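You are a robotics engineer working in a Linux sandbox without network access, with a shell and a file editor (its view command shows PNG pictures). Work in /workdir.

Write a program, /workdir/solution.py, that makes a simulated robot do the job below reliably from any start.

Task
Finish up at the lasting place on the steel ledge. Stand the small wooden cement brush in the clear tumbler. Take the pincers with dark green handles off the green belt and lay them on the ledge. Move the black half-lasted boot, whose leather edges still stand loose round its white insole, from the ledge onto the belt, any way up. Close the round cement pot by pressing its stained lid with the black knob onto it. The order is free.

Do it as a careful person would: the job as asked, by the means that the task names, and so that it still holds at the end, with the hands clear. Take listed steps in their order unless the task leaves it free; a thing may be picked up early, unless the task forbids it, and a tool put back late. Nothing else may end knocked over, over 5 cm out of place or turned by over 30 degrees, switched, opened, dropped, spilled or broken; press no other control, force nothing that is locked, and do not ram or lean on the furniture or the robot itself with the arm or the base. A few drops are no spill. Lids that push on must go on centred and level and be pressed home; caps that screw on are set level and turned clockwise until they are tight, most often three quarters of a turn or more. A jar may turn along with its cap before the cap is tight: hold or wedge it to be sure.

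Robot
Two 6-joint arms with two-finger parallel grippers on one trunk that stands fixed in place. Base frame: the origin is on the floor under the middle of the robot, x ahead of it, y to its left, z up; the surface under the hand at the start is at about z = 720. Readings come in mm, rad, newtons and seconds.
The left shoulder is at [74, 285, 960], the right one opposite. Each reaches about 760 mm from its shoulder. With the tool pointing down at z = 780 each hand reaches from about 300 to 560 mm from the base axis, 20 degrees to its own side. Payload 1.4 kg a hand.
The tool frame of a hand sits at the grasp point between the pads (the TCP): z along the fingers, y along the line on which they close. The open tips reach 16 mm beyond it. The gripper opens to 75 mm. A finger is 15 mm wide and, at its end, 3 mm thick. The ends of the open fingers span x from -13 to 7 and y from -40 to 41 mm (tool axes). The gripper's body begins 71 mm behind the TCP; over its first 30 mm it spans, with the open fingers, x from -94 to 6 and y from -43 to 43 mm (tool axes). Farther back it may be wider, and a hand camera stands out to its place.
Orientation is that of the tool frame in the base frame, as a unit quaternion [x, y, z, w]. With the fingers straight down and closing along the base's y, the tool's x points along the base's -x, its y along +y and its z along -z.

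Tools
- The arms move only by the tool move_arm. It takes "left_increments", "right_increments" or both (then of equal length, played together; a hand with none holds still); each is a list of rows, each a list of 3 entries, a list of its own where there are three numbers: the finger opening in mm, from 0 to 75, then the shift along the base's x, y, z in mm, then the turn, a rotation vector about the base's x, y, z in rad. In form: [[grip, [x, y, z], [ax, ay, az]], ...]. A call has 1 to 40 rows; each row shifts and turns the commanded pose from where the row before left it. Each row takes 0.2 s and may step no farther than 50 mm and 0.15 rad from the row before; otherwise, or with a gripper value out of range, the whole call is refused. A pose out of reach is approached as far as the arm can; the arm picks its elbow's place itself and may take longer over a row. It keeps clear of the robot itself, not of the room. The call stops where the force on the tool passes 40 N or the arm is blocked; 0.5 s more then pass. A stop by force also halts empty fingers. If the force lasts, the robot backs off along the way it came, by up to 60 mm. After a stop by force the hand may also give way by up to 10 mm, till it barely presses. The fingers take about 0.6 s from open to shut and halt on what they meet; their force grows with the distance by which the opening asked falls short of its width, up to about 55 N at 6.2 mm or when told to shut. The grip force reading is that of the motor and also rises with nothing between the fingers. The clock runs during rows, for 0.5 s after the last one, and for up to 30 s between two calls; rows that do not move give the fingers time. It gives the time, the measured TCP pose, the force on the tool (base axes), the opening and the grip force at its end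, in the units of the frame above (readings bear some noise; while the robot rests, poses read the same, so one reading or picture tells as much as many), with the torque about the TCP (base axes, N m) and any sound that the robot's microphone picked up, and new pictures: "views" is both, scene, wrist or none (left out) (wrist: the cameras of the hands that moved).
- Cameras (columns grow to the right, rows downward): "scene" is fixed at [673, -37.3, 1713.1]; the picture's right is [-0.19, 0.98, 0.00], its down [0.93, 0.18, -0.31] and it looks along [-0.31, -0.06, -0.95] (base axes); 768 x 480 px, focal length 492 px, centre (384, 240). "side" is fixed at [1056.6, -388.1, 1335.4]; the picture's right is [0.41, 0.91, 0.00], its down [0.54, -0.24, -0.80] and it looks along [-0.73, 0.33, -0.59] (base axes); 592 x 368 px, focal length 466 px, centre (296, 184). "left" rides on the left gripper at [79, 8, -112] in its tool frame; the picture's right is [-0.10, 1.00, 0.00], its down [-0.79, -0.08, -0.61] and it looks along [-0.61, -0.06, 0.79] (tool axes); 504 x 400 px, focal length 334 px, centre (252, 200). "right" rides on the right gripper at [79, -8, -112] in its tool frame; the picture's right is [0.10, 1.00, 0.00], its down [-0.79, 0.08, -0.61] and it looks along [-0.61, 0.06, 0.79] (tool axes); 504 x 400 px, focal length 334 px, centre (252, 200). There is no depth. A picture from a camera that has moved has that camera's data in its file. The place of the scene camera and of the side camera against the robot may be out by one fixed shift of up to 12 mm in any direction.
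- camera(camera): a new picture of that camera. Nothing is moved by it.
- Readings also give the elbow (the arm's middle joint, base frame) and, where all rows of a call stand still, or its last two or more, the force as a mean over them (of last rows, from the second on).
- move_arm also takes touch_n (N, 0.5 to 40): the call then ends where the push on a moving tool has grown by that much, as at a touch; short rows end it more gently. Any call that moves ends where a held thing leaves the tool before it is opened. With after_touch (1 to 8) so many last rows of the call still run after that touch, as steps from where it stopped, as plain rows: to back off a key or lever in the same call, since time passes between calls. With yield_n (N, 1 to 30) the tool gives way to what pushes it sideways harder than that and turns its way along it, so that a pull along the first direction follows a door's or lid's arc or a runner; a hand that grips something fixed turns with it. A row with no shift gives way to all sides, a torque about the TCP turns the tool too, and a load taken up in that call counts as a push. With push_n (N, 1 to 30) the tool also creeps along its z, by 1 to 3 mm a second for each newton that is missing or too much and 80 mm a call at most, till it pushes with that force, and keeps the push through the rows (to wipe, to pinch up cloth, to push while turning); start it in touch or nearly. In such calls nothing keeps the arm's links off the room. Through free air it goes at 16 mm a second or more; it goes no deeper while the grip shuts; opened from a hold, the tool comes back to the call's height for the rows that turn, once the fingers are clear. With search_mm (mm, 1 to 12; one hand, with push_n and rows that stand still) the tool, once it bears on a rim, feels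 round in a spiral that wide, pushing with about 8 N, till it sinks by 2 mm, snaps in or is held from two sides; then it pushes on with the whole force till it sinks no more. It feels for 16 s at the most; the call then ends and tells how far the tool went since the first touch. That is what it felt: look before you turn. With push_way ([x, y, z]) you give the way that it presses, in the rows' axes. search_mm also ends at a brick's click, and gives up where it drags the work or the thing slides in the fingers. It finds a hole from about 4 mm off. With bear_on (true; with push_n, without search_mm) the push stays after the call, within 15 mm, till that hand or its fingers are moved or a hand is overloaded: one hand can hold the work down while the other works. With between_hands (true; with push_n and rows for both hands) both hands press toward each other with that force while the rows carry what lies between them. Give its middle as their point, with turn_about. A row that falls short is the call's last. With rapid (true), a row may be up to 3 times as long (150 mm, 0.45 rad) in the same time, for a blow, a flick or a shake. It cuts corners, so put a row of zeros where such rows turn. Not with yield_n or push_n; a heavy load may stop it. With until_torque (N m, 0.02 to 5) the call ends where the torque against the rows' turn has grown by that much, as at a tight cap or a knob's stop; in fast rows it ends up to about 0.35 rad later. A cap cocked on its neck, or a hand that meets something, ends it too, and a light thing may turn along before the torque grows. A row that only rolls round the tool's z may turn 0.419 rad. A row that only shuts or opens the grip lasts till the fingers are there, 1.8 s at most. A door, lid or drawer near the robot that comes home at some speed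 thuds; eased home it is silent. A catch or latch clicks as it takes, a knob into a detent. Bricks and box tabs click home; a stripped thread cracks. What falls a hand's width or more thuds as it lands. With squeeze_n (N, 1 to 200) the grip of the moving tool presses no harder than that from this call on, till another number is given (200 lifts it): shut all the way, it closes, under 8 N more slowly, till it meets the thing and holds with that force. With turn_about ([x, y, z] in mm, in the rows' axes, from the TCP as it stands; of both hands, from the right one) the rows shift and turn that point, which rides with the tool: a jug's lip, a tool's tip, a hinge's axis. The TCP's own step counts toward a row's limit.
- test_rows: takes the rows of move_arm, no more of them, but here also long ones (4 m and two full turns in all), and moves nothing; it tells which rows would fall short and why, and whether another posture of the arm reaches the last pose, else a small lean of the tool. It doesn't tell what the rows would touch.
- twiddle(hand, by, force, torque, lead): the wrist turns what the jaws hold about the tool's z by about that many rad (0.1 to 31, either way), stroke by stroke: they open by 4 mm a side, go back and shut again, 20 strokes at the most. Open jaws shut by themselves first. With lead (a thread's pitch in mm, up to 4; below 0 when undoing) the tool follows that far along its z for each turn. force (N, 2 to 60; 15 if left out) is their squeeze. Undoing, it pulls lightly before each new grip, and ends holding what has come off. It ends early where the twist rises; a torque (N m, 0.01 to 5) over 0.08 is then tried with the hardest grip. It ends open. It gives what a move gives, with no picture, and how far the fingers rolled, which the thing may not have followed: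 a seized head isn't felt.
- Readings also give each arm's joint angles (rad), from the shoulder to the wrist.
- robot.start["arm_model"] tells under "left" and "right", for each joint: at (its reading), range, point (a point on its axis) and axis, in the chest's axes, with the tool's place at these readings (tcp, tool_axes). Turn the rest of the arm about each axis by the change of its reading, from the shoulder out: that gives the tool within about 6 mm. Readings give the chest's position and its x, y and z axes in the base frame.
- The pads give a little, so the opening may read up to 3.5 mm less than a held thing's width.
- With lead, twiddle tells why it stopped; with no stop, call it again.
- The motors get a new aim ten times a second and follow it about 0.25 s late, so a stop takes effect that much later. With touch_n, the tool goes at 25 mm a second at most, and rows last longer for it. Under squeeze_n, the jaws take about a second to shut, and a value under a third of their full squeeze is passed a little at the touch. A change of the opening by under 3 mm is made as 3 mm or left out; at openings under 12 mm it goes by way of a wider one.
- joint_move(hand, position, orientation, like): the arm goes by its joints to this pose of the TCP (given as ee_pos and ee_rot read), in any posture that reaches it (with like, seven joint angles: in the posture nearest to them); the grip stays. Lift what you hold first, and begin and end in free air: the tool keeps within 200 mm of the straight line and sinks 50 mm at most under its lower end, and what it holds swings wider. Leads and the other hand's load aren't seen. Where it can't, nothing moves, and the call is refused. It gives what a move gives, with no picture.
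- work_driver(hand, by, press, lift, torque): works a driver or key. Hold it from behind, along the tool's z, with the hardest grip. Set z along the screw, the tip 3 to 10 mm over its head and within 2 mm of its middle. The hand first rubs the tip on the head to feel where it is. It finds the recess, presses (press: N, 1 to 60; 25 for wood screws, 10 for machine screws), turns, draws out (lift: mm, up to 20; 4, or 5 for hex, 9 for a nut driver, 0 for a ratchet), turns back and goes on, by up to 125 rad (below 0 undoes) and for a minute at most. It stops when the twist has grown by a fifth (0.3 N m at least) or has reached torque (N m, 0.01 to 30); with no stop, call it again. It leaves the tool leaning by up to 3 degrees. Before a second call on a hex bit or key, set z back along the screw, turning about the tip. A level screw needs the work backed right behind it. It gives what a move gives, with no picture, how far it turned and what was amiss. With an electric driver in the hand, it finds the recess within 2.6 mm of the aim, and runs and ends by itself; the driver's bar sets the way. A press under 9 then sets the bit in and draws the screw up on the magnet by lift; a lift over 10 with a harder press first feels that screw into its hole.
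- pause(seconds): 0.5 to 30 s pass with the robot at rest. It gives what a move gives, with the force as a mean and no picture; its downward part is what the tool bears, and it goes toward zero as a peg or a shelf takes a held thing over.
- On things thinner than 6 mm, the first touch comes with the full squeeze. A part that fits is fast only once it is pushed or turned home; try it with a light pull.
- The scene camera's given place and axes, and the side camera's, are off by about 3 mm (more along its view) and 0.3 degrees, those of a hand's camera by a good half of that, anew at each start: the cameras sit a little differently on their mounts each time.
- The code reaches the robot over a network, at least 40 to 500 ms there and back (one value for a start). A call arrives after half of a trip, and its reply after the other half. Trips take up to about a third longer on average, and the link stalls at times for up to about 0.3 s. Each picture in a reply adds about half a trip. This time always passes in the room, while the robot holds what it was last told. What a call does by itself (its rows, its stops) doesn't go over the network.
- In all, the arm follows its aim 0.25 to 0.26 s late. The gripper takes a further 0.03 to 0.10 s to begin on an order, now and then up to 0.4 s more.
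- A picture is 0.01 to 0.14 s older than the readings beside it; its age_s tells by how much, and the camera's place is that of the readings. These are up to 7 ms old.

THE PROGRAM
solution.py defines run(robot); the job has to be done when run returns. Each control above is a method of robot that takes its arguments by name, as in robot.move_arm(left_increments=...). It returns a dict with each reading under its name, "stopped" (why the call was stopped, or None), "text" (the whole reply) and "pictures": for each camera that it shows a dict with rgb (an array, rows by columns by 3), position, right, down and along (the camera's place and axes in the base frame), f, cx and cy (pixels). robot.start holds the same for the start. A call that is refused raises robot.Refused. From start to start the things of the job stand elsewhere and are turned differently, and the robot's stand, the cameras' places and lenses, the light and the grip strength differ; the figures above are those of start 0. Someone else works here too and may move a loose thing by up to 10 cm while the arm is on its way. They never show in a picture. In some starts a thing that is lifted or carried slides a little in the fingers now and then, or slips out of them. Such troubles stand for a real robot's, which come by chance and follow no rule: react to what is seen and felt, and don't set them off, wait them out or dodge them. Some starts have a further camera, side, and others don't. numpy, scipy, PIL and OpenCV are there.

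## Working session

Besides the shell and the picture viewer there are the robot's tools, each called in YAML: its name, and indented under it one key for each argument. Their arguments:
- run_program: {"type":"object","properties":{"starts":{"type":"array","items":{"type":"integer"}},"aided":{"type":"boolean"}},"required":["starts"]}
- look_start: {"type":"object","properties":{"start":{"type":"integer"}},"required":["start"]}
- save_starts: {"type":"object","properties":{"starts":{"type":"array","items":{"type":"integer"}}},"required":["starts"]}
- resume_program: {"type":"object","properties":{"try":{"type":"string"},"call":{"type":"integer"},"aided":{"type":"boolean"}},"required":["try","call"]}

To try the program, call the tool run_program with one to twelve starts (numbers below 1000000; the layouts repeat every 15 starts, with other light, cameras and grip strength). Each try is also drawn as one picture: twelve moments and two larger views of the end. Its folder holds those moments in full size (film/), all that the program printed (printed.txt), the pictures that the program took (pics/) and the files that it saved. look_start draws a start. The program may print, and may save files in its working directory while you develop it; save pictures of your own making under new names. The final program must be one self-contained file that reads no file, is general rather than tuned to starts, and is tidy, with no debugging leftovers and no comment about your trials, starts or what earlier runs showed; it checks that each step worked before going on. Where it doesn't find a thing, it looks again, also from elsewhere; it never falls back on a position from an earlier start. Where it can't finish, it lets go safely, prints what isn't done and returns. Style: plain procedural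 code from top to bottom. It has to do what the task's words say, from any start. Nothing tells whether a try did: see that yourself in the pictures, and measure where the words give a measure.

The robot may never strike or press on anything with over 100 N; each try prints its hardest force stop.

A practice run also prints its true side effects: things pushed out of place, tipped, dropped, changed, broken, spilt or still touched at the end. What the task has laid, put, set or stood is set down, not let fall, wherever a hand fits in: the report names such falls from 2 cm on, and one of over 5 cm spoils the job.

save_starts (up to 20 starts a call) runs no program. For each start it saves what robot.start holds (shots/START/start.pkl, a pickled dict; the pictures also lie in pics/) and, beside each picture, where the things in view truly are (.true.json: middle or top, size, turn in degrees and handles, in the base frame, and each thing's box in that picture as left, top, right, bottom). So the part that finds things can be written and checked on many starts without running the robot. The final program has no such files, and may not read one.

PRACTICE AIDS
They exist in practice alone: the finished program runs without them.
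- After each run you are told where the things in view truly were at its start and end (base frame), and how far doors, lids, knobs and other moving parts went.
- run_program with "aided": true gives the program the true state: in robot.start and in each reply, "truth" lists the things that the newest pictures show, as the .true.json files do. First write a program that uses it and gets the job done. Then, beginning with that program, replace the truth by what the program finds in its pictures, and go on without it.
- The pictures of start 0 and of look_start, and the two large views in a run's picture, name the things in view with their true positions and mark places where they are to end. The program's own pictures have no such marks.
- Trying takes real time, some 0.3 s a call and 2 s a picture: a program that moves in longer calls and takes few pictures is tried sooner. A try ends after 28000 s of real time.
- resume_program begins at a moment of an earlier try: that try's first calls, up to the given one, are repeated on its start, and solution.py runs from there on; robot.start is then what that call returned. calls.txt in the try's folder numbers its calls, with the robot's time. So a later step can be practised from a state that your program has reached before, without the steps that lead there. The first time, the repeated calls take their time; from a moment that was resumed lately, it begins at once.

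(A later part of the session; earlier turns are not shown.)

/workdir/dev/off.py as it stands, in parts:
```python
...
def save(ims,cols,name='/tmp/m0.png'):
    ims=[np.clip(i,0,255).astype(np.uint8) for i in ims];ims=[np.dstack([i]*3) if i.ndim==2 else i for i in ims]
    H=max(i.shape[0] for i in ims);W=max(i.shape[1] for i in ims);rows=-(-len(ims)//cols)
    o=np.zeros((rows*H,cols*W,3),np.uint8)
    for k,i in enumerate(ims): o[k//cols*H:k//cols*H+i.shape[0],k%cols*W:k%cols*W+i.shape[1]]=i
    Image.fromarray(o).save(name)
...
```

run_program:
  starts: [239,240,241,242,243,244,245,246,247,248,249,250]

```text
start 239: the program ran to its end; ended at 553 s after 344 calls; force stops 0; side effects: none; picture: runs/044_start239/film.png
truly, at the start (base frame, mm): cement brush middle [457.0, -360.0, 720.0], turned 0.0 degrees; tea glass top [365.0, 75.0, 732.0], turned 6.0 degrees; lasting pincers middle [551.0, -162.0, 724.0], turned 163.0 degrees; steel ledge top [307.0, 300.0, 720.0], turned 0.0 degrees; half-lasted boot middle [330.0, -231.0, 755.0], turned -89.0 degrees; cement pot middle [361.0, -495.0, 751.0], turned -36.0 degrees; outer ball margin of the first open boot middle [247.0, -253.0, 799.0], turned to 72.0 degrees (shut 0.0, open 125.0); outer heel margin of the first open boot middle [246.0, -180.0, 790.0], turned to 72.0 degrees (shut 0.0, open 125.0); tumbler middle [365.0, 75.0, 766.0], turned 6.0 degrees; cement pot lid middle [510.0, -450.0, 733.0], turned 0.0 degrees; inner ball margin of the first open boot middle [241.0, -259.0, 731.0], turned to 72.0 degrees (shut 0.0, open 125.0); inner heel margin of the first open boot middle [241.0, -185.0, 730.0], turned to 72.0 degrees (shut 0.0, open 125.0); lasted boot middle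 [516.0, 66.0, 749.0], turned 84.0 degrees; green pincer handle middle [565.0, -140.0, 724.0], turned to 12.9 degrees (shut 0.0, open 32.0)
truly, at the end (base frame, mm): cement brush middle [383.0, 107.0, 816.0], turned 153.0 degrees; tea glass top [368.0, 78.0, 732.0], turned 6.0 degrees; lasting pincers middle [320.0, -154.0, 728.0], turned 106.0 degrees; steel ledge top [307.0, 300.0, 720.0], turned 0.0 degrees; half-lasted boot middle [559.0, -364.0, 751.0], turned -87.0 degrees; cement pot middle [360.0, -497.0, 751.0], turned -35.0 degrees; cement pot lid middle [360.0, -497.0, 792.0], turned -14.0 degrees; flask cap middle [152.0, 672.0, 636.0], turned 0.0 degrees; outer ball margin of the first open boot middle [477.0, -389.0, 795.0], turned to 71.8 degrees (shut 0.0, open 125.0); inner ball margin of the first open boot middle [472.0, -396.0, 727.0], turned to 72.2 degrees (shut 0.0, open 125.0); outer heel margin of the first open boot middle [473.0, -316.0, 786.0], turned to 71.8 degrees (shut 0.0, open 125.0); lasted boot middle [543.0, 588.0, 779.0], turned 2.0 degrees; start button middle [551.0, -767.0, 788.0], slid to -0.0 (shut 0.0, open 4.0); inner heel margin of the first open boot middle [468.0, -322.0, 726.0], turned to 71.7 degrees (shut 0.0, open 125.0); lasted boot middle [526.0, 396.0, 779.0], turned -19.0 degrees; vacuum flask middle [152.0, 672.0, 549.0], turned 0.0 degrees
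truly, parts that move: outer ball margin of the first open boot turns from 0 (shut) to 125 (open) degrees: 72 at the start, 71.8 to 72 on the way, 71.8 at the end; outer heel margin of the first open boot turns from 0 (shut) to 125 (open) degrees: 72 at the start, 71.8 to 72 on the way, 71.8 at the end; inner ball margin of the first open boot turns from 0 (shut) to 125 (open) degrees: 72 at the start, 72 to 72.2 on the way, 72.2 at the end; inner heel margin of the first open boot turns from 0 (shut) to 125 (open) degrees: 72 at the start, 71.6 to 72 on the way, 71.7 at the end; green pincer handle turns from 0 (shut) to 32 (open) degrees: 12.9 at the start, -0 to 12.9 on the way, 0 at the end; start button slides from 0 (shut) to 4 (open) mm: -0 at the start, -0 to -0 on the way, -0 at the end; belt direction switch turns from -40 (shut) to 40 (open) degrees: -40 at the start, -40 to -40 on the way, -40 at the end; stop button slides from 0 (shut) to 4 (open) mm: -0 at the start, -0 to -0 on the way, -0 at the end
Trouble in standing the brush in the tumbler: the arm does not get there: stopped in row 6 (right hand): the held thing left the tool; the commanded pose is now the measured one
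Trouble in standing the brush in the tumbler: the arm does not get there: stopped in row 6 (right hand): the held thing left the tool; the commanded pose is now the measured one
Trouble in standing the brush in the tumbler: the arm does not get there: stopped in row 6 (right hand): the held thing left the tool; the commanded pose is now the measured one
Trouble in standing the brush in the tumbler: the arm does not get there: stopped in row 4 (right hand): the held thing left the tool; the commanded pose is now the measured one
All done.

start 240: the program ran to its end; ended at 400 s after 231 calls; force stops 0; side effects: none; picture: runs/044_start240/film.png
truly, at the start (base frame, mm): cement brush middle [457.0, -310.0, 720.0], turned 0.0 degrees; tea glass top [245.0, 147.0, 732.0], turned -98.0 degrees; lasting pincers middle [604.0, -134.0, 724.0], turned -177.0 degrees; steel ledge top [307.0, 350.0, 720.0], turned 0.0 degrees; half-lasted boot middle [330.0, -181.0, 755.0], turned -89.0 degrees; cement pot middle [279.0, -411.0, 751.0], turned -172.0 degrees; outer ball margin of the first open boot middle [247.0, -203.0, 799.0], turned to 72.0 degrees (shut 0.0, open 125.0); tumbler middle [245.0, 147.0, 766.0], turned -98.0 degrees; outer heel margin of the first open boot middle [246.0, -130.0, 790.0], turned to 72.0 degrees (shut 0.0, open 125.0); lasted boot middle [516.0, 116.0, 749.0], turned 84.0 degrees; cement pot lid middle [510.0, -400.0, 733.0], turned 0.0 degrees; green pincer handle middle [609.0, -109.0, 724.0], turned to 12.9 degrees (shut 0.0, open 32.0); lasted boot middle [640.0, 192.0, 749.0], turned 102.0 degrees
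truly, at the end (base frame, mm): cement brush middle [254.0, 181.0, 816.0], turned 172.0 degrees; tea glass top [246.0, 150.0, 732.0], turned -98.0 degrees; lasting pincers middle [314.0, -270.0, 728.0], turned -61.0 degrees; steel ledge top [307.0, 350.0, 720.0], turned 0.0 degrees; half-lasted boot middle [562.0, -179.0, 751.0], turned -87.0 degrees; cement pot middle [280.0, -412.0, 751.0], turned -172.0 degrees; cement pot lid middle [280.0, -412.0, 792.0], turned -14.0 degrees; flask cap middle [152.0, 722.0, 636.0], turned 0.0 degrees; start button middle [551.0, -717.0, 788.0], slid to -0.0 (shut 0.0, open 4.0); lasted boot middle [526.0, 446.0, 779.0], turned -19.0 degrees; green pincer handle middle [300.0, -264.0, 728.0], turned to -0.0 degrees (shut 0.0, open 32.0); lasted boot middle [543.0, 638.0, 779.0], turned 2.0 degrees
truly, parts that move: outer ball margin of the first open boot turns from 0 (shut) to 125 (open) degrees: 72 at the start, 71.9 to 72 on the way, 71.9 at the end; outer heel margin of the first open boot turns from 0 (shut) to 125 (open) degrees: 72 at the start, 71.8 to 72 on the way, 71.8 at the end; green pincer handle turns from 0 (shut) to 32 (open) degrees: 12.9 at the start, -0 to 12.9 on the way, -0 at the end; start button slides from 0 (shut) to 4 (open) mm: -0 at the start, -0 to -0 on the way, -0 at the end; belt speed dial turns from -60 (shut) to 60 (open) degrees: -60 at the start, -60 to -60 on the way, -60 at the end; inner ball margin of the first open boot turns from 0 (shut) to 125 (open) degrees: 72.1 at the start, 72.1 to 72.1 on the way, 72.1 at the end; belt direction switch turns from -40 (shut) to 40 (open) degrees: -40 at the start, -40 to -40 on the way, -40 at the end
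All done.

start 241: the program ran to its end; ended at 433 s after 215 calls; force stops 0; side effects: none; picture: runs/044_start241/film.png
truly, at the start (base frame, mm): cement brush middle [457.0, -310.0, 720.0], turned 0.0 degrees; tea glass top [232.0, 25.0, 732.0], turned 0.0 degrees; lasting pincers middle [583.0, -114.0, 724.0], turned -22.0 degrees; steel ledge top [307.0, 350.0, 720.0], turned 0.0 degrees; half-lasted boot middle [330.0, -181.0, 755.0], turned -89.0 degrees; cement pot middle [360.0, -407.0, 751.0], turned 108.0 degrees; tumbler middle [232.0, 25.0, 766.0], turned 0.0 degrees; outer heel margin of the first open boot middle [246.0, -130.0, 790.0], turned to 72.0 degrees (shut 0.0, open 125.0); outer ball margin of the first open boot middle [247.0, -203.0, 799.0], turned to 72.0 degrees (shut 0.0, open 125.0); cement pot lid middle [510.0, -400.0, 733.0], turned 0.0 degrees; inner heel margin of the first open boot middle [241.0, -135.0, 730.0], turned to 72.0 degrees (shut 0.0, open 125.0); inner ball margin of the first open boot middle [241.0, -209.0, 731.0], turned to 72.0 degrees (shut 0.0, open 125.0); lasted boot middle [516.0, 116.0, 749.0], turned 84.0 degrees; green pincer handle middle [567.0, -135.0, 724.0], turned to 12.9 degrees (shut 0.0, open 32.0); start button middle [551.0, -717.0, 788.0], slid to -0.0 (shut 0.0, open 4.0)
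truly, at the end (base frame, mm): cement brush middle [243.0, 61.0, 816.0], turned 166.0 degrees; tea glass top [234.0, 29.0, 732.0], turned 0.0 degrees; lasting pincers middle [309.0, -274.0, 728.0], turned 58.0 degrees; steel ledge top [307.0, 350.0, 720.0], turned 0.0 degrees; half-lasted boot middle [573.0, -179.0, 751.0], turned -85.0 degrees; cement pot middle [360.0, -409.0, 751.0], turned 107.0 degrees; cement pot lid middle [360.0, -409.0, 792.0], turned -5.0 degrees; green pincer handle middle [311.0, -289.0, 728.0], turned to 0.0 degrees (shut 0.0, open 32.0); lasted boot middle [526.0, 446.0, 779.0], turned -19.0 degrees; start button middle [551.0, -717.0, 788.0], slid to -0.0 (shut 0.0, open 4.0); lasted boot middle [543.0, 638.0, 779.0], turned 2.0 degrees
truly, parts that move: outer heel margin of the first open boot turns from 0 (shut) to 125 (open) degrees: 72 at the start, 71.8 to 72 on the way, 71.8 at the end; outer ball margin of the first open boot turns from 0 (shut) to 125 (open) degrees: 72 at the start, 71.8 to 72 on the way, 71.8 at the end; inner heel margin of the first open boot turns from 0 (shut) to 125 (open) degrees: 72 at the start, 69.8 to 72.1 on the way, 70.3 at the end; inner ball margin of the first open boot turns from 0 (shut) to 125 (open) degrees: 72 at the start, 72 to 72.2 on the way, 72.2 at the end; green pincer handle turns from 0 (shut) to 32 (open) degrees: 12.9 at the start, -0 to 12.9 on the way, 0 at the end; start button slides from 0 (shut) to 4 (open) mm: -0 at the start, -0 to -0 on the way, -0 at the end; stop button slides from 0 (shut) to 4 (open) mm: -0 at the start, -0 to -0 on the way, -0 at the end; belt direction switch turns from -40 (shut) to 40 (open) degrees: -40 at the start, -40 to -40 on the way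, -40 at the end
All done.

start 242: the program ran to its end; ended at 376 s after 238 calls; force stops 0; side effects: none; picture: runs/044_start242/film.png
truly, at the start (base frame, mm): cement brush middle [457.0, -310.0, 720.0], turned 0.0 degrees; tea glass top [351.0, 8.0, 732.0], turned -12.0 degrees; lasting pincers middle [691.0, -161.0, 724.0], turned -145.0 degrees; steel ledge top [307.0, 350.0, 720.0], turned 0.0 degrees; half-lasted boot middle [330.0, -181.0, 755.0], turned -89.0 degrees; cement pot middle [292.0, -403.0, 751.0], turned -164.0 degrees; tumbler middle [351.0, 8.0, 766.0], turned -12.0 degrees; outer ball margin of the first open boot middle [247.0, -203.0, 799.0], turned to 72.0 degrees (shut 0.0, open 125.0); outer heel margin of the first open boot middle [246.0, -130.0, 790.0], turned to 72.0 degrees (shut 0.0, open 125.0); lasted boot middle [516.0, 116.0, 749.0], turned 84.0 degrees; inner heel margin of the first open boot middle [241.0, -135.0, 730.0], turned to 72.0 degrees (shut 0.0, open 125.0); inner ball margin of the first open boot middle [241.0, -209.0, 731.0], turned to 72.0 degrees (shut 0.0, open 125.0); cement pot lid middle [510.0, -400.0, 733.0], turned 0.0 degrees
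truly, at the end (base frame, mm): cement brush middle [373.0, 38.0, 816.0], turned 154.0 degrees; tea glass top [354.0, 12.0, 732.0], turned -12.0 degrees; lasting pincers middle [314.0, -225.0, 728.0], turned -75.0 degrees; steel ledge top [307.0, 350.0, 720.0], turned 0.0 degrees; half-lasted boot middle [550.0, -170.0, 751.0], turned -81.0 degrees; cement pot middle [292.0, -403.0, 751.0], turned -164.0 degrees; cement pot lid middle [292.0, -403.0, 792.0], turned -13.0 degrees; flask cap middle [152.0, 722.0, 636.0], turned 0.0 degrees; lasted boot middle [526.0, 446.0, 779.0], turned -19.0 degrees; start button middle [551.0, -717.0, 788.0], slid to -0.0 (shut 0.0, open 4.0); lasted boot middle [543.0, 638.0, 779.0], turned 2.0 degrees; stop button middle [551.0, -783.0, 788.0], slid to -0.0 (shut 0.0, open 4.0); green pincer handle middle [301.0, -216.0, 728.0], turned to 0.0 degrees (shut 0.0, open 32.0)
truly, parts that move: outer ball margin of the first open boot turns from 0 (shut) to 125 (open) degrees: 72 at the start, 71.9 to 72 on the way, 71.9 at the end; outer heel margin of the first open boot turns from 0 (shut) to 125 (open) degrees: 72 at the start, 71.8 to 72 on the way, 71.8 at the end; inner heel margin of the first open boot turns from 0 (shut) to 125 (open) degrees: 72 at the start, 72 to 72.1 on the way, 72.1 at the end; inner ball margin of the first open boot turns from 0 (shut) to 125 (open) degrees: 72 at the start, 72 to 72.1 on the way, 72.1 at the end; start button slides from 0 (shut) to 4 (open) mm: -0 at the start, -0 to -0 on the way, -0 at the end; stop button slides from 0 (shut) to 4 (open) mm: -0 at the start, -0 to -0 on the way, -0 at the end; green pincer handle turns from 0 (shut) to 32 (open) degrees: 12.9 at the start,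 -0 to 12.9 on the way, 0 at the end; belt direction switch turns from -40 (shut) to 40 (open) degrees: -40 at the start, -40 to -40 on the way, -40 at the end
All done.

start 243: the program ran to its end; ended at 462 s after 274 calls; force stops 0; side effects: none; picture: runs/044_start243/film.png
truly, at the start (base frame, mm): cement brush middle [457.0, -310.0, 720.0], turned 0.0 degrees; tea glass top [233.0, 29.0, 732.0], turned 1.0 degrees; lasting pincers middle [600.0, -210.0, 724.0], turned 110.0 degrees; steel ledge top [307.0, 350.0, 720.0], turned 0.0 degrees; half-lasted boot middle [330.0, -181.0, 755.0], turned -89.0 degrees; cement pot middle [330.0, -379.0, 751.0], turned -102.0 degrees; tumbler middle [233.0, 29.0, 766.0], turned 1.0 degrees; outer heel margin of the first open boot middle [246.0, -130.0, 790.0], turned to 72.0 degrees (shut 0.0, open 125.0); outer ball margin of the first open boot middle [247.0, -203.0, 799.0], turned to 72.0 degrees (shut 0.0, open 125.0); inner heel margin of the first open boot middle [241.0, -135.0, 730.0], turned to 72.0 degrees (shut 0.0, open 125.0); inner ball margin of the first open boot middle [241.0, -209.0, 731.0], turned to 72.0 degrees (shut 0.0, open 125.0); lasted boot middle [516.0, 116.0, 749.0], turned 84.0 degrees; cement pot lid middle [510.0, -400.0, 733.0], turned 0.0 degrees
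truly, at the end (base frame, mm): cement brush middle [248.0, 64.0, 816.0], turned 167.0 degrees; tea glass top [236.0, 34.0, 732.0], turned 2.0 degrees; lasting pincers middle [312.0, -232.0, 728.0], turned 59.0 degrees; steel ledge top [307.0, 350.0, 720.0], turned 0.0 degrees; half-lasted boot middle [564.0, -179.0, 751.0], turned -87.0 degrees; cement pot middle [330.0, -381.0, 751.0], turned -103.0 degrees; cement pot lid middle [330.0, -381.0, 792.0], turned -6.0 degrees; lasted boot middle [526.0, 446.0, 779.0], turned -19.0 degrees; lasted boot middle [543.0, 638.0, 779.0], turned 2.0 degrees; green pincer handle middle [315.0, -246.0, 728.0], turned to 0.0 degrees (shut 0.0, open 32.0)
truly, parts that move: outer heel margin of the first open boot turns from 0 (shut) to 125 (open) degrees: 72 at the start, 71.8 to 72 on the way, 71.8 at the end; outer ball margin of the first open boot turns from 0 (shut) to 125 (open) degrees: 72 at the start, 71.9 to 72 on the way, 71.9 at the end; inner heel margin of the first open boot turns from 0 (shut) to 125 (open) degrees: 72 at the start, 69.7 to 72.1 on the way, 70 at the end; inner ball margin of the first open boot turns from 0 (shut) to 125 (open) degrees: 72 at the start, 72 to 72.1 on the way, 72.1 at the end; green pincer handle turns from 0 (shut) to 32 (open) degrees: 12.9 at the start, -0 to 12.9 on the way, 0 at the end; start button slides from 0 (shut) to 4 (open) mm: -0 at the start, -0 to -0 on the way, -0 at the end
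Trouble in moving the boot onto the belt: the pincers cannot be seen where expected
All done.

start 244: the program ran to its end; ended at 565 s after 293 calls; force stops 0; side effects: none; picture: runs/044_start244/film.png
truly, at the start (base frame, mm): cement brush middle [507.0, -360.0, 720.0], turned 0.0 degrees; tea glass top [389.0, 45.0, 732.0], turned -138.0 degrees; lasting pincers middle [618.0, -225.0, 724.0], turned -111.0 degrees; steel ledge top [357.0, 300.0, 720.0], turned 0.0 degrees; half-lasted boot middle [380.0, -231.0, 755.0], turned -89.0 degrees; green belt top [740.0, 100.0, 716.0], turned 0.0 degrees; cement pot middle [388.0, -521.0, 751.0], turned 164.0 degrees; outer ball margin of the first open boot middle [297.0, -253.0, 799.0], turned to 72.0 degrees (shut 0.0, open 125.0); tumbler middle [389.0, 45.0, 766.0], turned -138.0 degrees; outer heel margin of the first open boot middle [296.0, -180.0, 790.0], turned to 72.0 degrees (shut 0.0, open 125.0); inner ball margin of the first open boot middle [291.0, -259.0, 731.0], turned to 72.0 degrees (shut 0.0, open 125.0); inner heel margin of the first open boot middle [291.0, -185.0, 730.0], turned to 72.0 degrees (shut 0.0, open 125.0); lasted boot middle [566.0, 66.0, 749.0], turned 84.0 degrees; cement pot lid middle [560.0, -450.0, 733.0], turned 0.0 degrees; green pincer handle middle [597.0, -210.0, 724.0], turned to 12.9 degrees (shut 0.0, open 32.0)
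truly, at the end (base frame, mm): cement brush middle [413.0, 76.0, 816.0], turned 144.0 degrees; tea glass top [394.0, 50.0, 732.0], turned -138.0 degrees; lasting pincers middle [363.0, -332.0, 728.0], turned 120.0 degrees; steel ledge top [357.0, 300.0, 720.0], turned 0.0 degrees; half-lasted boot middle [617.0, -234.0, 751.0], turned -87.0 degrees; green belt top [740.0, 100.0, 716.0], turned 0.0 degrees; cement pot middle [386.0, -522.0, 751.0], turned 165.0 degrees; cement pot lid middle [386.0, -522.0, 792.0], turned -17.0 degrees; green pincer handle middle [377.0, -338.0, 728.0], turned to 0.0 degrees (shut 0.0, open 32.0); vacuum flask middle [202.0, 672.0, 549.0], turned 0.0 degrees
truly, parts that move: outer ball margin of the first open boot turns from 0 (shut) to 125 (open) degrees: 72 at the start, 71.8 to 72 on the way, 71.8 at the end; outer heel margin of the first open boot turns from 0 (shut) to 125 (open) degrees: 72 at the start, 71.8 to 72 on the way, 71.8 at the end; inner ball margin of the first open boot turns from 0 (shut) to 125 (open) degrees: 72 at the start, 72 to 72.2 on the way, 72.2 at the end; inner heel margin of the first open boot turns from 0 (shut) to 125 (open) degrees: 72 at the start, 69.8 to 72.1 on the way, 70.2 at the end; green pincer handle turns from 0 (shut) to 32 (open) degrees: 12.9 at the start, -0 to 12.9 on the way, 0 at the end; belt direction switch turns from -40 (shut) to 40 (open) degrees: -40 at the start, -40 to -40 on the way, -40 at the end
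Trouble in moving the boot onto the belt: the arm does not get there: stopped in row 3 (right hand): the held thing left the tool; the commanded pose is now the measured one
All done.

start 245: the program ran to its end; ended at 490 s after 255 calls; force stops 0; side effects: none; picture: runs/044_start245/film.png
truly, at the start (base frame, mm): cement brush middle [507.0, -260.0, 720.0], turned 0.0 degrees; tea glass top [410.0, 115.0, 732.0], turned -100.0 degrees; lasting pincers middle [585.0, -131.0, 724.0], turned -81.0 degrees; steel ledge top [357.0, 400.0, 720.0], turned 0.0 degrees; half-lasted boot middle [380.0, -131.0, 755.0], turned -89.0 degrees; cement pot middle [352.0, -341.0, 751.0], turned -95.0 degrees; outer ball margin of the first open boot middle [297.0, -153.0, 799.0], turned to 72.0 degrees (shut 0.0, open 125.0); tumbler middle [410.0, 115.0, 766.0], turned -100.0 degrees; outer heel margin of the first open boot middle [296.0, -80.0, 790.0], turned to 72.0 degrees (shut 0.0, open 125.0); inner ball margin of the first open boot middle [291.0, -159.0, 731.0], turned to 72.0 degrees (shut 0.0, open 125.0); inner heel margin of the first open boot middle [291.0, -85.0, 730.0], turned to 72.0 degrees (shut 0.0, open 125.0); green pincer handle middle [559.0, -128.0, 724.0], turned to 12.9 degrees (shut 0.0, open 32.0); lasted boot middle [566.0, 166.0, 749.0], turned 84.0 degrees; cement pot lid middle [560.0, -350.0, 733.0], turned 0.0 degrees
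truly, at the end (base frame, mm): cement brush middle [429.0, 144.0, 816.0], turned 147.0 degrees; tea glass top [411.0, 116.0, 732.0], turned -101.0 degrees; lasting pincers middle [360.0, -183.0, 728.0], turned -62.0 degrees; steel ledge top [357.0, 400.0, 720.0], turned 0.0 degrees; half-lasted boot middle [614.0, -128.0, 751.0], turned -86.0 degrees; cement pot middle [351.0, -341.0, 751.0], turned -95.0 degrees; cement pot lid middle [351.0, -341.0, 792.0], turned -2.0 degrees; start button middle [601.0, -667.0, 788.0], slid to -0.0 (shut 0.0, open 4.0)
truly, parts that move: outer ball margin of the first open boot turns from 0 (shut) to 125 (open) degrees: 72 at the start, 71.8 to 72 on the way, 71.8 at the end; outer heel margin of the first open boot turns from 0 (shut) to 125 (open) degrees: 72 at the start, 71.8 to 72 on the way, 71.8 at the end; inner ball margin of the first open boot turns from 0 (shut) to 125 (open) degrees: 72 at the start, 72 to 72.2 on the way, 72.2 at the end; inner heel margin of the first open boot turns from 0 (shut) to 125 (open) degrees: 72 at the start, 69.7 to 72.1 on the way, 70.1 at the end; green pincer handle turns from 0 (shut) to 32 (open) degrees: 12.9 at the start, -0 to 12.9 on the way, -0 at the end; start button slides from 0 (shut) to 4 (open) mm: -0 at the start, -0 to -0 on the way, -0 at the end; belt direction switch turns from -40 (shut) to 40 (open) degrees: -40 at the start, -40 to -40 on the way, -40 at the end; belt speed dial turns from -60 (shut) to 60 (open) degrees: -60 at the start, -60 to -60 on the way, -60 at the end
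All done.

start 246: the program ran to its end; ended at 411 s after 256 calls; force stops 0; side effects: none; picture: runs/044_start246/film.png
truly, at the start (base frame, mm): cement brush middle [507.0, -310.0, 720.0], turned 0.0 degrees; tea glass top [285.0, 201.0, 732.0], turned 166.0 degrees; lasting pincers middle [617.0, -220.0, 724.0], turned 92.0 degrees; steel ledge top [357.0, 350.0, 720.0], turned 0.0 degrees; half-lasted boot middle [380.0, -181.0, 755.0], turned -89.0 degrees; cement pot middle [353.0, -392.0, 751.0], turned 99.0 degrees; outer heel margin of the first open boot middle [296.0, -130.0, 790.0], turned to 72.0 degrees (shut 0.0, open 125.0); tumbler middle [285.0, 201.0, 766.0], turned 166.0 degrees; outer ball margin of the first open boot middle [297.0, -203.0, 799.0], turned to 72.0 degrees (shut 0.0, open 125.0); inner heel margin of the first open boot middle [291.0, -135.0, 730.0], turned to 72.0 degrees (shut 0.0, open 125.0); inner ball margin of the first open boot middle [291.0, -209.0, 731.0], turned to 72.0 degrees (shut 0.0, open 125.0); lasted boot middle [566.0, 116.0, 749.0], turned 84.0 degrees
truly, at the end (base frame, mm): cement brush middle [296.0, 235.0, 816.0], turned 166.0 degrees; tea glass top [286.0, 204.0, 732.0], turned 166.0 degrees; lasting pincers middle [368.0, -221.0, 728.0], turned 120.0 degrees; steel ledge top [357.0, 350.0, 720.0], turned 0.0 degrees; half-lasted boot middle [621.0, -176.0, 751.0], turned -85.0 degrees; cement pot middle [355.0, -393.0, 751.0], turned 99.0 degrees; cement pot lid middle [355.0, -393.0, 792.0], turned -7.0 degrees; flask cap middle [202.0, 722.0, 636.0], turned 0.0 degrees
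truly, parts that move: outer heel margin of the first open boot turns from 0 (shut) to 125 (open) degrees: 72 at the start, 71.8 to 72 on the way, 71.8 at the end; outer ball margin of the first open boot turns from 0 (shut) to 125 (open) degrees: 72 at the start, 71.8 to 72 on the way, 71.8 at the end; inner heel margin of the first open boot turns from 0 (shut) to 125 (open) degrees: 72 at the start, 69.8 to 72.1 on the way, 70.1 at the end; inner ball margin of the first open boot turns from 0 (shut) to 125 (open) degrees: 72 at the start, 72 to 72.2 on the way, 72.2 at the end; green pincer handle turns from 0 (shut) to 32 (open) degrees: 12.9 at the start, -0 to 12.9 on the way, 0 at the end; start button slides from 0 (shut) to 4 (open) mm: -0 at the start, -0 to -0 on the way, -0 at the end; belt direction switch turns from -40 (shut) to 40 (open) degrees: -40 at the start, -40 to -40 on the way, -40 at the end; stop button slides from 0 (shut) to 4 (open) mm: -0 at the start, -0 to -0 on the way, -0 at the end
All done.

start 247: the program ran to its end; ended at 348 s after 191 calls; force stops 0; side effects: none; picture: runs/044_start247/film.png
truly, at the start (base frame, mm): cement brush middle [457.0, -310.0, 720.0], turned 0.0 degrees; tea glass top [361.0, 114.0, 732.0], turned 83.0 degrees; lasting pincers middle [582.0, -103.0, 724.0], turned 148.0 degrees; steel ledge top [307.0, 350.0, 720.0], turned 0.0 degrees; half-lasted boot middle [330.0, -181.0, 755.0], turned -89.0 degrees; cement pot middle [334.0, -503.0, 751.0], turned 179.0 degrees; outer heel margin of the first open boot middle [246.0, -130.0, 790.0], turned to 72.0 degrees (shut 0.0, open 125.0); outer ball margin of the first open boot middle [247.0, -203.0, 799.0],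 turned to 72.0 degrees (shut 0.0, open 125.0); tumbler middle [361.0, 114.0, 766.0], turned 83.0 degrees; inner heel margin of the first open boot middle [241.0, -135.0, 730.0], turned to 72.0 degrees (shut 0.0, open 125.0); inner ball margin of the first open boot middle [241.0, -209.0, 731.0], turned to 72.0 degrees (shut 0.0, open 125.0); lasted boot middle [516.0, 116.0, 749.0], turned 84.0 degrees; cement pot lid middle [510.0, -400.0, 733.0], turned 0.0 degrees; green pincer handle middle [601.0, -85.0, 724.0], turned to 12.9 degrees (shut 0.0, open 32.0)
truly, at the end (base frame, mm): cement brush middle [375.0, 145.0, 816.0], turned 159.0 degrees; tea glass top [362.0, 115.0, 732.0], turned 83.0 degrees; lasting pincers middle [309.0, -136.0, 728.0], turned -121.0 degrees; steel ledge top [307.0, 350.0, 720.0], turned 0.0 degrees; half-lasted boot middle [555.0, -307.0, 751.0], turned -79.0 degrees; cement pot middle [335.0, -504.0, 751.0], turned 179.0 degrees; cement pot lid middle [335.0, -504.0, 792.0], turned -24.0 degrees; flask cap middle [152.0, 722.0, 636.0], turned 0.0 degrees; outer ball margin of the first open boot middle [477.0, -343.0, 795.0], turned to 71.8 degrees (shut 0.0, open 125.0); start button middle [551.0, -717.0, 788.0], slid to -0.0 (shut 0.0, open 4.0); inner ball margin of the first open boot middle [472.0, -350.0, 727.0], turned to 72.2 degrees (shut 0.0, open 125.0); lasted boot middle [526.0, 446.0, 779.0], turned -19.0 degrees; outer heel margin of the first open boot middle [463.0, -271.0, 786.0], turned to 71.8 degrees (shut 0.0, open 125.0); stop button middle [551.0, -783.0, 788.0], slid to -0.0 (shut 0.0, open 4.0)
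truly, parts that move: outer heel margin of the first open boot turns from 0 (shut) to 125 (open) degrees: 72 at the start, 71.8 to 72 on the way, 71.8 at the end; outer ball margin of the first open boot turns from 0 (shut) to 125 (open) degrees: 72 at the start, 71.8 to 72 on the way, 71.8 at the end; inner heel margin of the first open boot turns from 0 (shut) to 125 (open) degrees: 72 at the start, 70.9 to 72.1 on the way, 71.2 at the end; inner ball margin of the first open boot turns from 0 (shut) to 125 (open) degrees: 72 at the start, 72 to 72.2 on the way, 72.2 at the end; green pincer handle turns from 0 (shut) to 32 (open) degrees: 12.9 at the start, -0 to 12.9 on the way, 0 at the end; start button slides from 0 (shut) to 4 (open) mm: -0 at the start, -0 to -0 on the way, -0 at the end; stop button slides from 0 (shut) to 4 (open) mm: -0 at the start, -0 to -0 on the way, -0 at the end; belt direction switch turns from -40 (shut) to 40 (open) degrees: -40 at the start, -40 to -40 on the way, -40 at the end
All done.

start 248: the program ran to its end; ended at 444 s after 259 calls; force stops 0; side effects: none; picture: runs/044_start248/film.png
truly, at the start (base frame, mm): cement brush middle [457.0, -310.0, 720.0], turned 0.0 degrees; tea glass top [259.0, 94.0, 732.0], turned -95.0 degrees; lasting pincers middle [648.0, -157.0, 724.0], turned 166.0 degrees; steel ledge top [307.0, 350.0, 720.0], turned 0.0 degrees; half-lasted boot middle [330.0, -181.0, 755.0], turned -89.0 degrees; cement pot middle [259.0, -432.0, 751.0], turned -21.0 degrees; tumbler middle [259.0, 94.0, 766.0], turned -95.0 degrees; outer ball margin of the first open boot middle [247.0, -203.0, 799.0], turned to 72.0 degrees (shut 0.0, open 125.0); outer heel margin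 of the first open boot middle [246.0, -130.0, 790.0], turned to 72.0 degrees (shut 0.0, open 125.0); inner ball margin of the first open boot middle [241.0, -209.0, 731.0], turned to 72.0 degrees (shut 0.0, open 125.0); cement pot lid middle [510.0, -400.0, 733.0], turned 0.0 degrees; inner heel margin of the first open boot middle [241.0, -135.0, 730.0], turned to 72.0 degrees (shut 0.0, open 125.0); lasted boot middle [516.0, 116.0, 749.0], turned 84.0 degrees; green pincer handle middle [660.0, -134.0, 724.0], turned to 12.9 degrees (shut 0.0, open 32.0)
truly, at the end (base frame, mm): cement brush middle [268.0, 127.0, 816.0], turned 168.0 degrees; tea glass top [260.0, 95.0, 732.0], turned -95.0 degrees; lasting pincers middle [312.0, -282.0, 728.0], turned 119.0 degrees; steel ledge top [307.0, 350.0, 720.0], turned 0.0 degrees; half-lasted boot middle [566.0, -174.0, 751.0], turned -84.0 degrees; cement pot middle [260.0, -432.0, 751.0], turned -21.0 degrees; cement pot lid middle [260.0, -432.0, 792.0], turned -20.0 degrees; flask cap middle [152.0, 722.0, 636.0], turned 0.0 degrees; green pincer handle middle [326.0, -288.0, 728.0], turned to 0.0 degrees (shut 0.0, open 32.0); start button middle [551.0, -717.0, 788.0], slid to -0.0 (shut 0.0, open 4.0); lasted boot middle [526.0, 446.0, 779.0], turned -19.0 degrees; lasted boot middle [543.0, 638.0, 779.0], turned 2.0 degrees
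truly, parts that move: outer ball margin of the first open boot turns from 0 (shut) to 125 (open) degrees: 72 at the start, 71.8 to 72 on the way, 71.8 at the end; outer heel margin of the first open boot turns from 0 (shut) to 125 (open) degrees: 72 at the start, 71.8 to 72 on the way, 71.8 at the end; inner ball margin of the first open boot turns from 0 (shut) to 125 (open) degrees: 72 at the start, 72 to 72.2 on the way, 72.2 at the end; inner heel margin of the first open boot turns from 0 (shut) to 125 (open) degrees: 72 at the start, 69.7 to 72.1 on the way, 70.1 at the end; green pincer handle turns from 0 (shut) to 32 (open) degrees: 12.9 at the start, -0 to 12.9 on the way, 0 at the end; start button slides from 0 (shut) to 4 (open) mm: -0 at the start, -0 to -0 on the way, -0 at the end; belt direction switch turns from -40 (shut) to 40 (open) degrees: -40 at the start, -40 to -40 on the way, -40 at the end; line lamp switch turns from -12 (shut) to 12 (open) degrees: 12 at the start, 12 to 12 on the way, 12 at the end
Trouble in moving the boot onto the belt: the arm does not get there: stopped in row 5 (right hand): the held thing left the tool; the commanded pose is now the measured one
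All done.

start 249: the program ran to its end; ended at 426 s after 255 calls; force stops 0; side effects: none; picture: runs/044_start249/film.png
truly, at the start (base frame, mm): cement brush middle [457.0, -310.0, 720.0], turned 0.0 degrees; tea glass top [304.0, 24.0, 732.0], turned 110.0 degrees; lasting pincers middle [596.0, -134.0, 724.0], turned -44.0 degrees; steel ledge top [307.0, 350.0, 720.0], turned 0.0 degrees; half-lasted boot middle [330.0, -181.0, 755.0], turned -89.0 degrees; cement pot middle [240.0, -410.0, 751.0], turned -39.0 degrees; outer heel margin of the first open boot middle [246.0, -130.0, 790.0], turned to 72.0 degrees (shut 0.0, open 125.0); tumbler middle [304.0, 24.0, 766.0], turned 110.0 degrees; outer ball margin of the first open boot middle [247.0, -203.0, 799.0], turned to 72.0 degrees (shut 0.0, open 125.0); inner heel margin of the first open boot middle [241.0, -135.0, 730.0], turned to 72.0 degrees (shut 0.0, open 125.0); inner ball margin of the first open boot middle [241.0, -209.0, 731.0], turned to 72.0 degrees (shut 0.0, open 125.0); lasted boot middle [516.0, 116.0, 749.0], turned 84.0 degrees; cement pot lid middle [510.0, -400.0, 733.0], turned 0.0 degrees; green pincer handle middle [574.0, -147.0, 724.0], turned to 12.9 degrees (shut 0.0, open 32.0)
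truly, at the end (base frame, mm): cement brush middle [320.0, 56.0, 816.0], turned 155.0 degrees; tea glass top [306.0, 27.0, 732.0], turned 111.0 degrees; lasting pincers middle [312.0, -286.0, 728.0], turned -77.0 degrees; steel ledge top [307.0, 350.0, 720.0], turned 0.0 degrees; half-lasted boot middle [561.0, -178.0, 751.0], turned -87.0 degrees; cement pot middle [241.0, -410.0, 751.0], turned -39.0 degrees; cement pot lid middle [241.0, -410.0, 792.0], turned -19.0 degrees; flask cap middle [152.0, 722.0, 636.0], turned 0.0 degrees; green pincer handle middle [300.0, -277.0, 728.0], turned to 0.0 degrees (shut 0.0, open 32.0); lasted boot middle [543.0, 638.0, 779.0], turned 2.0 degrees; lasted boot middle [526.0, 446.0, 779.0], turned -19.0 degrees
truly, parts that move: outer heel margin of the first open boot turns from 0 (shut) to 125 (open) degrees: 72 at the start, 71.9 to 72 on the way, 71.9 at the end; outer ball margin of the first open boot turns from 0 (shut) to 125 (open) degrees: 72 at the start, 71.9 to 72 on the way, 71.9 at the end; inner heel margin of the first open boot turns from 0 (shut) to 125 (open) degrees: 72 at the start, 72 to 72.1 on the way, 72.1 at the end; inner ball margin of the first open boot turns from 0 (shut) to 125 (open) degrees: 72 at the start, 72 to 72.1 on the way, 72.1 at the end; green pincer handle turns from 0 (shut) to 32 (open) degrees: 12.9 at the start, -0 to 12.9 on the way, 0 at the end; line lamp switch turns from -12 (shut) to 12 (open) degrees: 12 at the start, 12 to 12 on the way, 12 at the end; start button slides from 0 (shut) to 4 (open) mm: -0 at the start, -0 to -0 on the way, -0 at the end; belt direction switch turns from -40 (shut) to 40 (open) degrees: -40 at the start, -40 to -40 on the way, -40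 at the end
Trouble in laying the pincers on the ledge: the pincers cannot be seen where expected
All done.

start 250: the program ran to its end; ended at 403 s after 254 calls; force stops 0; side effects: none; picture: runs/044_start250/film.png
truly, at the start (base frame, mm): cement brush middle [407.0, -310.0, 720.0], turned 0.0 degrees; tea glass top [279.0, 20.0, 732.0], turned -143.0 degrees; lasting pincers middle [545.0, -136.0, 724.0], turned -168.0 degrees; steel ledge top [257.0, 350.0, 720.0], turned 0.0 degrees; half-lasted boot middle [280.0, -181.0, 755.0], turned -89.0 degrees; green belt top [640.0, 150.0, 716.0], turned 0.0 degrees; cement pot middle [252.0, -406.0, 751.0], turned 42.0 degrees; tumbler middle [279.0, 20.0, 766.0], turned -143.0 degrees; outer heel margin of the first open boot middle [196.0, -130.0, 790.0], turned to 72.0 degrees (shut 0.0, open 125.0); outer ball margin of the first open boot middle [197.0, -203.0, 799.0], turned to 72.0 degrees (shut 0.0, open 125.0); lasted boot middle [466.0, 116.0, 749.0], turned 84.0 degrees; cement pot lid middle [460.0, -400.0, 733.0], turned 0.0 degrees; green pincer handle middle [546.0, -110.0, 724.0], turned to 12.9 degrees (shut 0.0, open 32.0); lasted boot middle [590.0, 192.0, 749.0], turned 102.0 degrees
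truly, at the end (base frame, mm): cement brush middle [295.0, 55.0, 816.0], turned 160.0 degrees; tea glass top [282.0, 25.0, 732.0], turned -142.0 degrees; lasting pincers middle [260.0, -211.0, 728.0], turned -119.0 degrees; steel ledge top [257.0, 350.0, 720.0], turned 0.0 degrees; half-lasted boot middle [512.0, -173.0, 751.0], turned -89.0 degrees; green belt top [640.0, 150.0, 716.0], turned 0.0 degrees; cement pot middle [255.0, -407.0, 751.0], turned 42.0 degrees; cement pot lid middle [255.0, -407.0, 792.0], turned -18.0 degrees; lasted boot middle [476.0, 446.0, 779.0], turned -19.0 degrees; lasted boot middle [493.0, 638.0, 779.0], turned 2.0 degrees; stop button middle [501.0, -783.0, 788.0], slid to -0.0 (shut 0.0, open 4.0); green pincer handle middle [257.0, -196.0, 728.0], turned to -0.0 degrees (shut 0.0, open 32.0)
truly, parts that move: outer heel margin of the first open boot turns from 0 (shut) to 125 (open) degrees: 72 at the start, 71.8 to 72 on the way, 71.8 at the end; outer ball margin of the first open boot turns from 0 (shut) to 125 (open) degrees: 72 at the start, 71.8 to 72 on the way, 71.8 at the end; green pincer handle turns from 0 (shut) to 32 (open) degrees: 12.9 at the start, -0 to 12.9 on the way, -0 at the end; inner ball margin of the first open boot turns from 0 (shut) to 125 (open) degrees: 72.2 at the start, 72.2 to 72.2 on the way, 72.2 at the end; inner heel margin of the first open boot turns from 0 (shut) to 125 (open) degrees: 72.2 at the start, 72.2 to 72.2 on the way, 72.2 at the end; stop button slides from 0 (shut) to 4 (open) mm: -0 at the start, -0 to -0 on the way, -0 at the end
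Trouble in moving the boot onto the belt: the arm does not get there: stopped in row 7 (right hand): the held thing left the tool; the commanded pose is now the measured one
All done.
```

```bash
cd /workdir; md5sum solution.py dev/old/final_044.py; ls; ls -d */044* 2>/dev/null; find . -maxdepth 3 -path '*044*' | head -30
```

```text
dbdc9665a44c3f970759880d55b8a62d  solution.py
dbdc9665a44c3f970759880d55b8a62d  dev/old/final_044.py
__pycache__
dev
pics
runs
shots
solution.py
start0
runs/044_start239
runs/044_start240
runs/044_start241
runs/044_start242
runs/044_start243
runs/044_start244
runs/044_start245
runs/044_start246
runs/044_start247
runs/044_start248
runs/044_start249
runs/044_start250
./dev/old/final_044.py
./runs/044_start247
./runs/044_start247/film
./runs/044_start247/calls.txt
./runs/044_start247/solution.py
./runs/044_start247/printed.txt
./runs/044_start247/pics
./runs/044_start247/film.png
./runs/044_start249
./runs/044_start249/film
./runs/044_start249/calls.txt
./runs/044_start249/solution.py
./runs/044_start249/printed.txt
./runs/044_start249/pics
./runs/044_start249/film.png
./runs/044_start241
./runs/044_start241/film
./runs/044_start241/calls.txt
./runs/044_start241/solution.py
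./runs/044_start241/printed.txt
./runs/044_start241/pics
./runs/044_start241/film.png
./runs/044_start243
./runs/044_start243/film
./runs/044_start243/calls.txt
./runs/044_start243/solution.py
./runs/044_start243/printed.txt
./runs/044_start243/pics
./runs/044_start243/film.png
./runs/044_start246
```

```bash
cd /workdir/runs; for s in 239 243 244 248 249 250; do echo "=== $s"; cat 044_start$s/printed.txt | head -40; done; ls 044_start239/film; for s in $(seq 239 250); do cmp 044_start$s/solution.py ../solution.py; tail -1 044_start$s/printed.txt; done
```

```text
=== 239
Trouble in standing the brush in the tumbler: the arm does not get there: stopped in row 6 (right hand): the held thing left the tool; the commanded pose is now the measured one
Trouble in standing the brush in the tumbler: the arm does not get there: stopped in row 6 (right hand): the held thing left the tool; the commanded pose is now the measured one
Trouble in standing the brush in the tumbler: the arm does not get there: stopped in row 6 (right hand): the held thing left the tool; the commanded pose is now the measured one
Trouble in standing the brush in the tumbler: the arm does not get there: stopped in row 4 (right hand): the held thing left the tool; the commanded pose is now the measured one
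All done.
=== 243
Trouble in moving the boot onto the belt: the pincers cannot be seen where expected
All done.
=== 244
Trouble in moving the boot onto the belt: the arm does not get there: stopped in row 3 (right hand): the held thing left the tool; the commanded pose is now the measured one
All done.
=== 248
Trouble in moving the boot onto the belt: the arm does not get there: stopped in row 5 (right hand): the held thing left the tool; the commanded pose is now the measured one
All done.
=== 249
Trouble in laying the pincers on the ledge: the pincers cannot be seen where expected
All done.
=== 250
Trouble in moving the boot onto the belt: the arm does not get there: stopped in row 7 (right hand): the held thing left the tool; the commanded pose is now the measured one
All done.
00_0s.png
01_50s.png
02_88s.png
03_123s.png
04_178s.png
05_246s.png
06_326s.png
07_383s.png
08_430s.png
09_457s.png
10_502s.png
11_553s.png
All done.
All done.
All done.
All done.
All done.
All done.
All done.
All done.
All done.
All done.
All done.
All done.
```

```bash
cd /workdir/runs; python3 -c "
import glob
from PIL import Image, ImageDraw
ims=[]
for s in range(239,251):
    f=sorted(glob.glob(f'044_start{s}/pics/*_scene.png'))[-1]
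    im=Image.open(f).convert('RGB').crop((150,40,620,400)); ImageDraw.Draw(im).text((4,4),f'{s} {f[-13:]}',fill='yellow'); ims.append(im)
W,H=ims[0].size
m=Image.new('RGB',(W*4,H*3))
for i,im in enumerate(ims): m.paste(im,((i%4)*W,(i//4)*H))
m.save('/tmp/end044.png')
"
```

```text
(no output)
```

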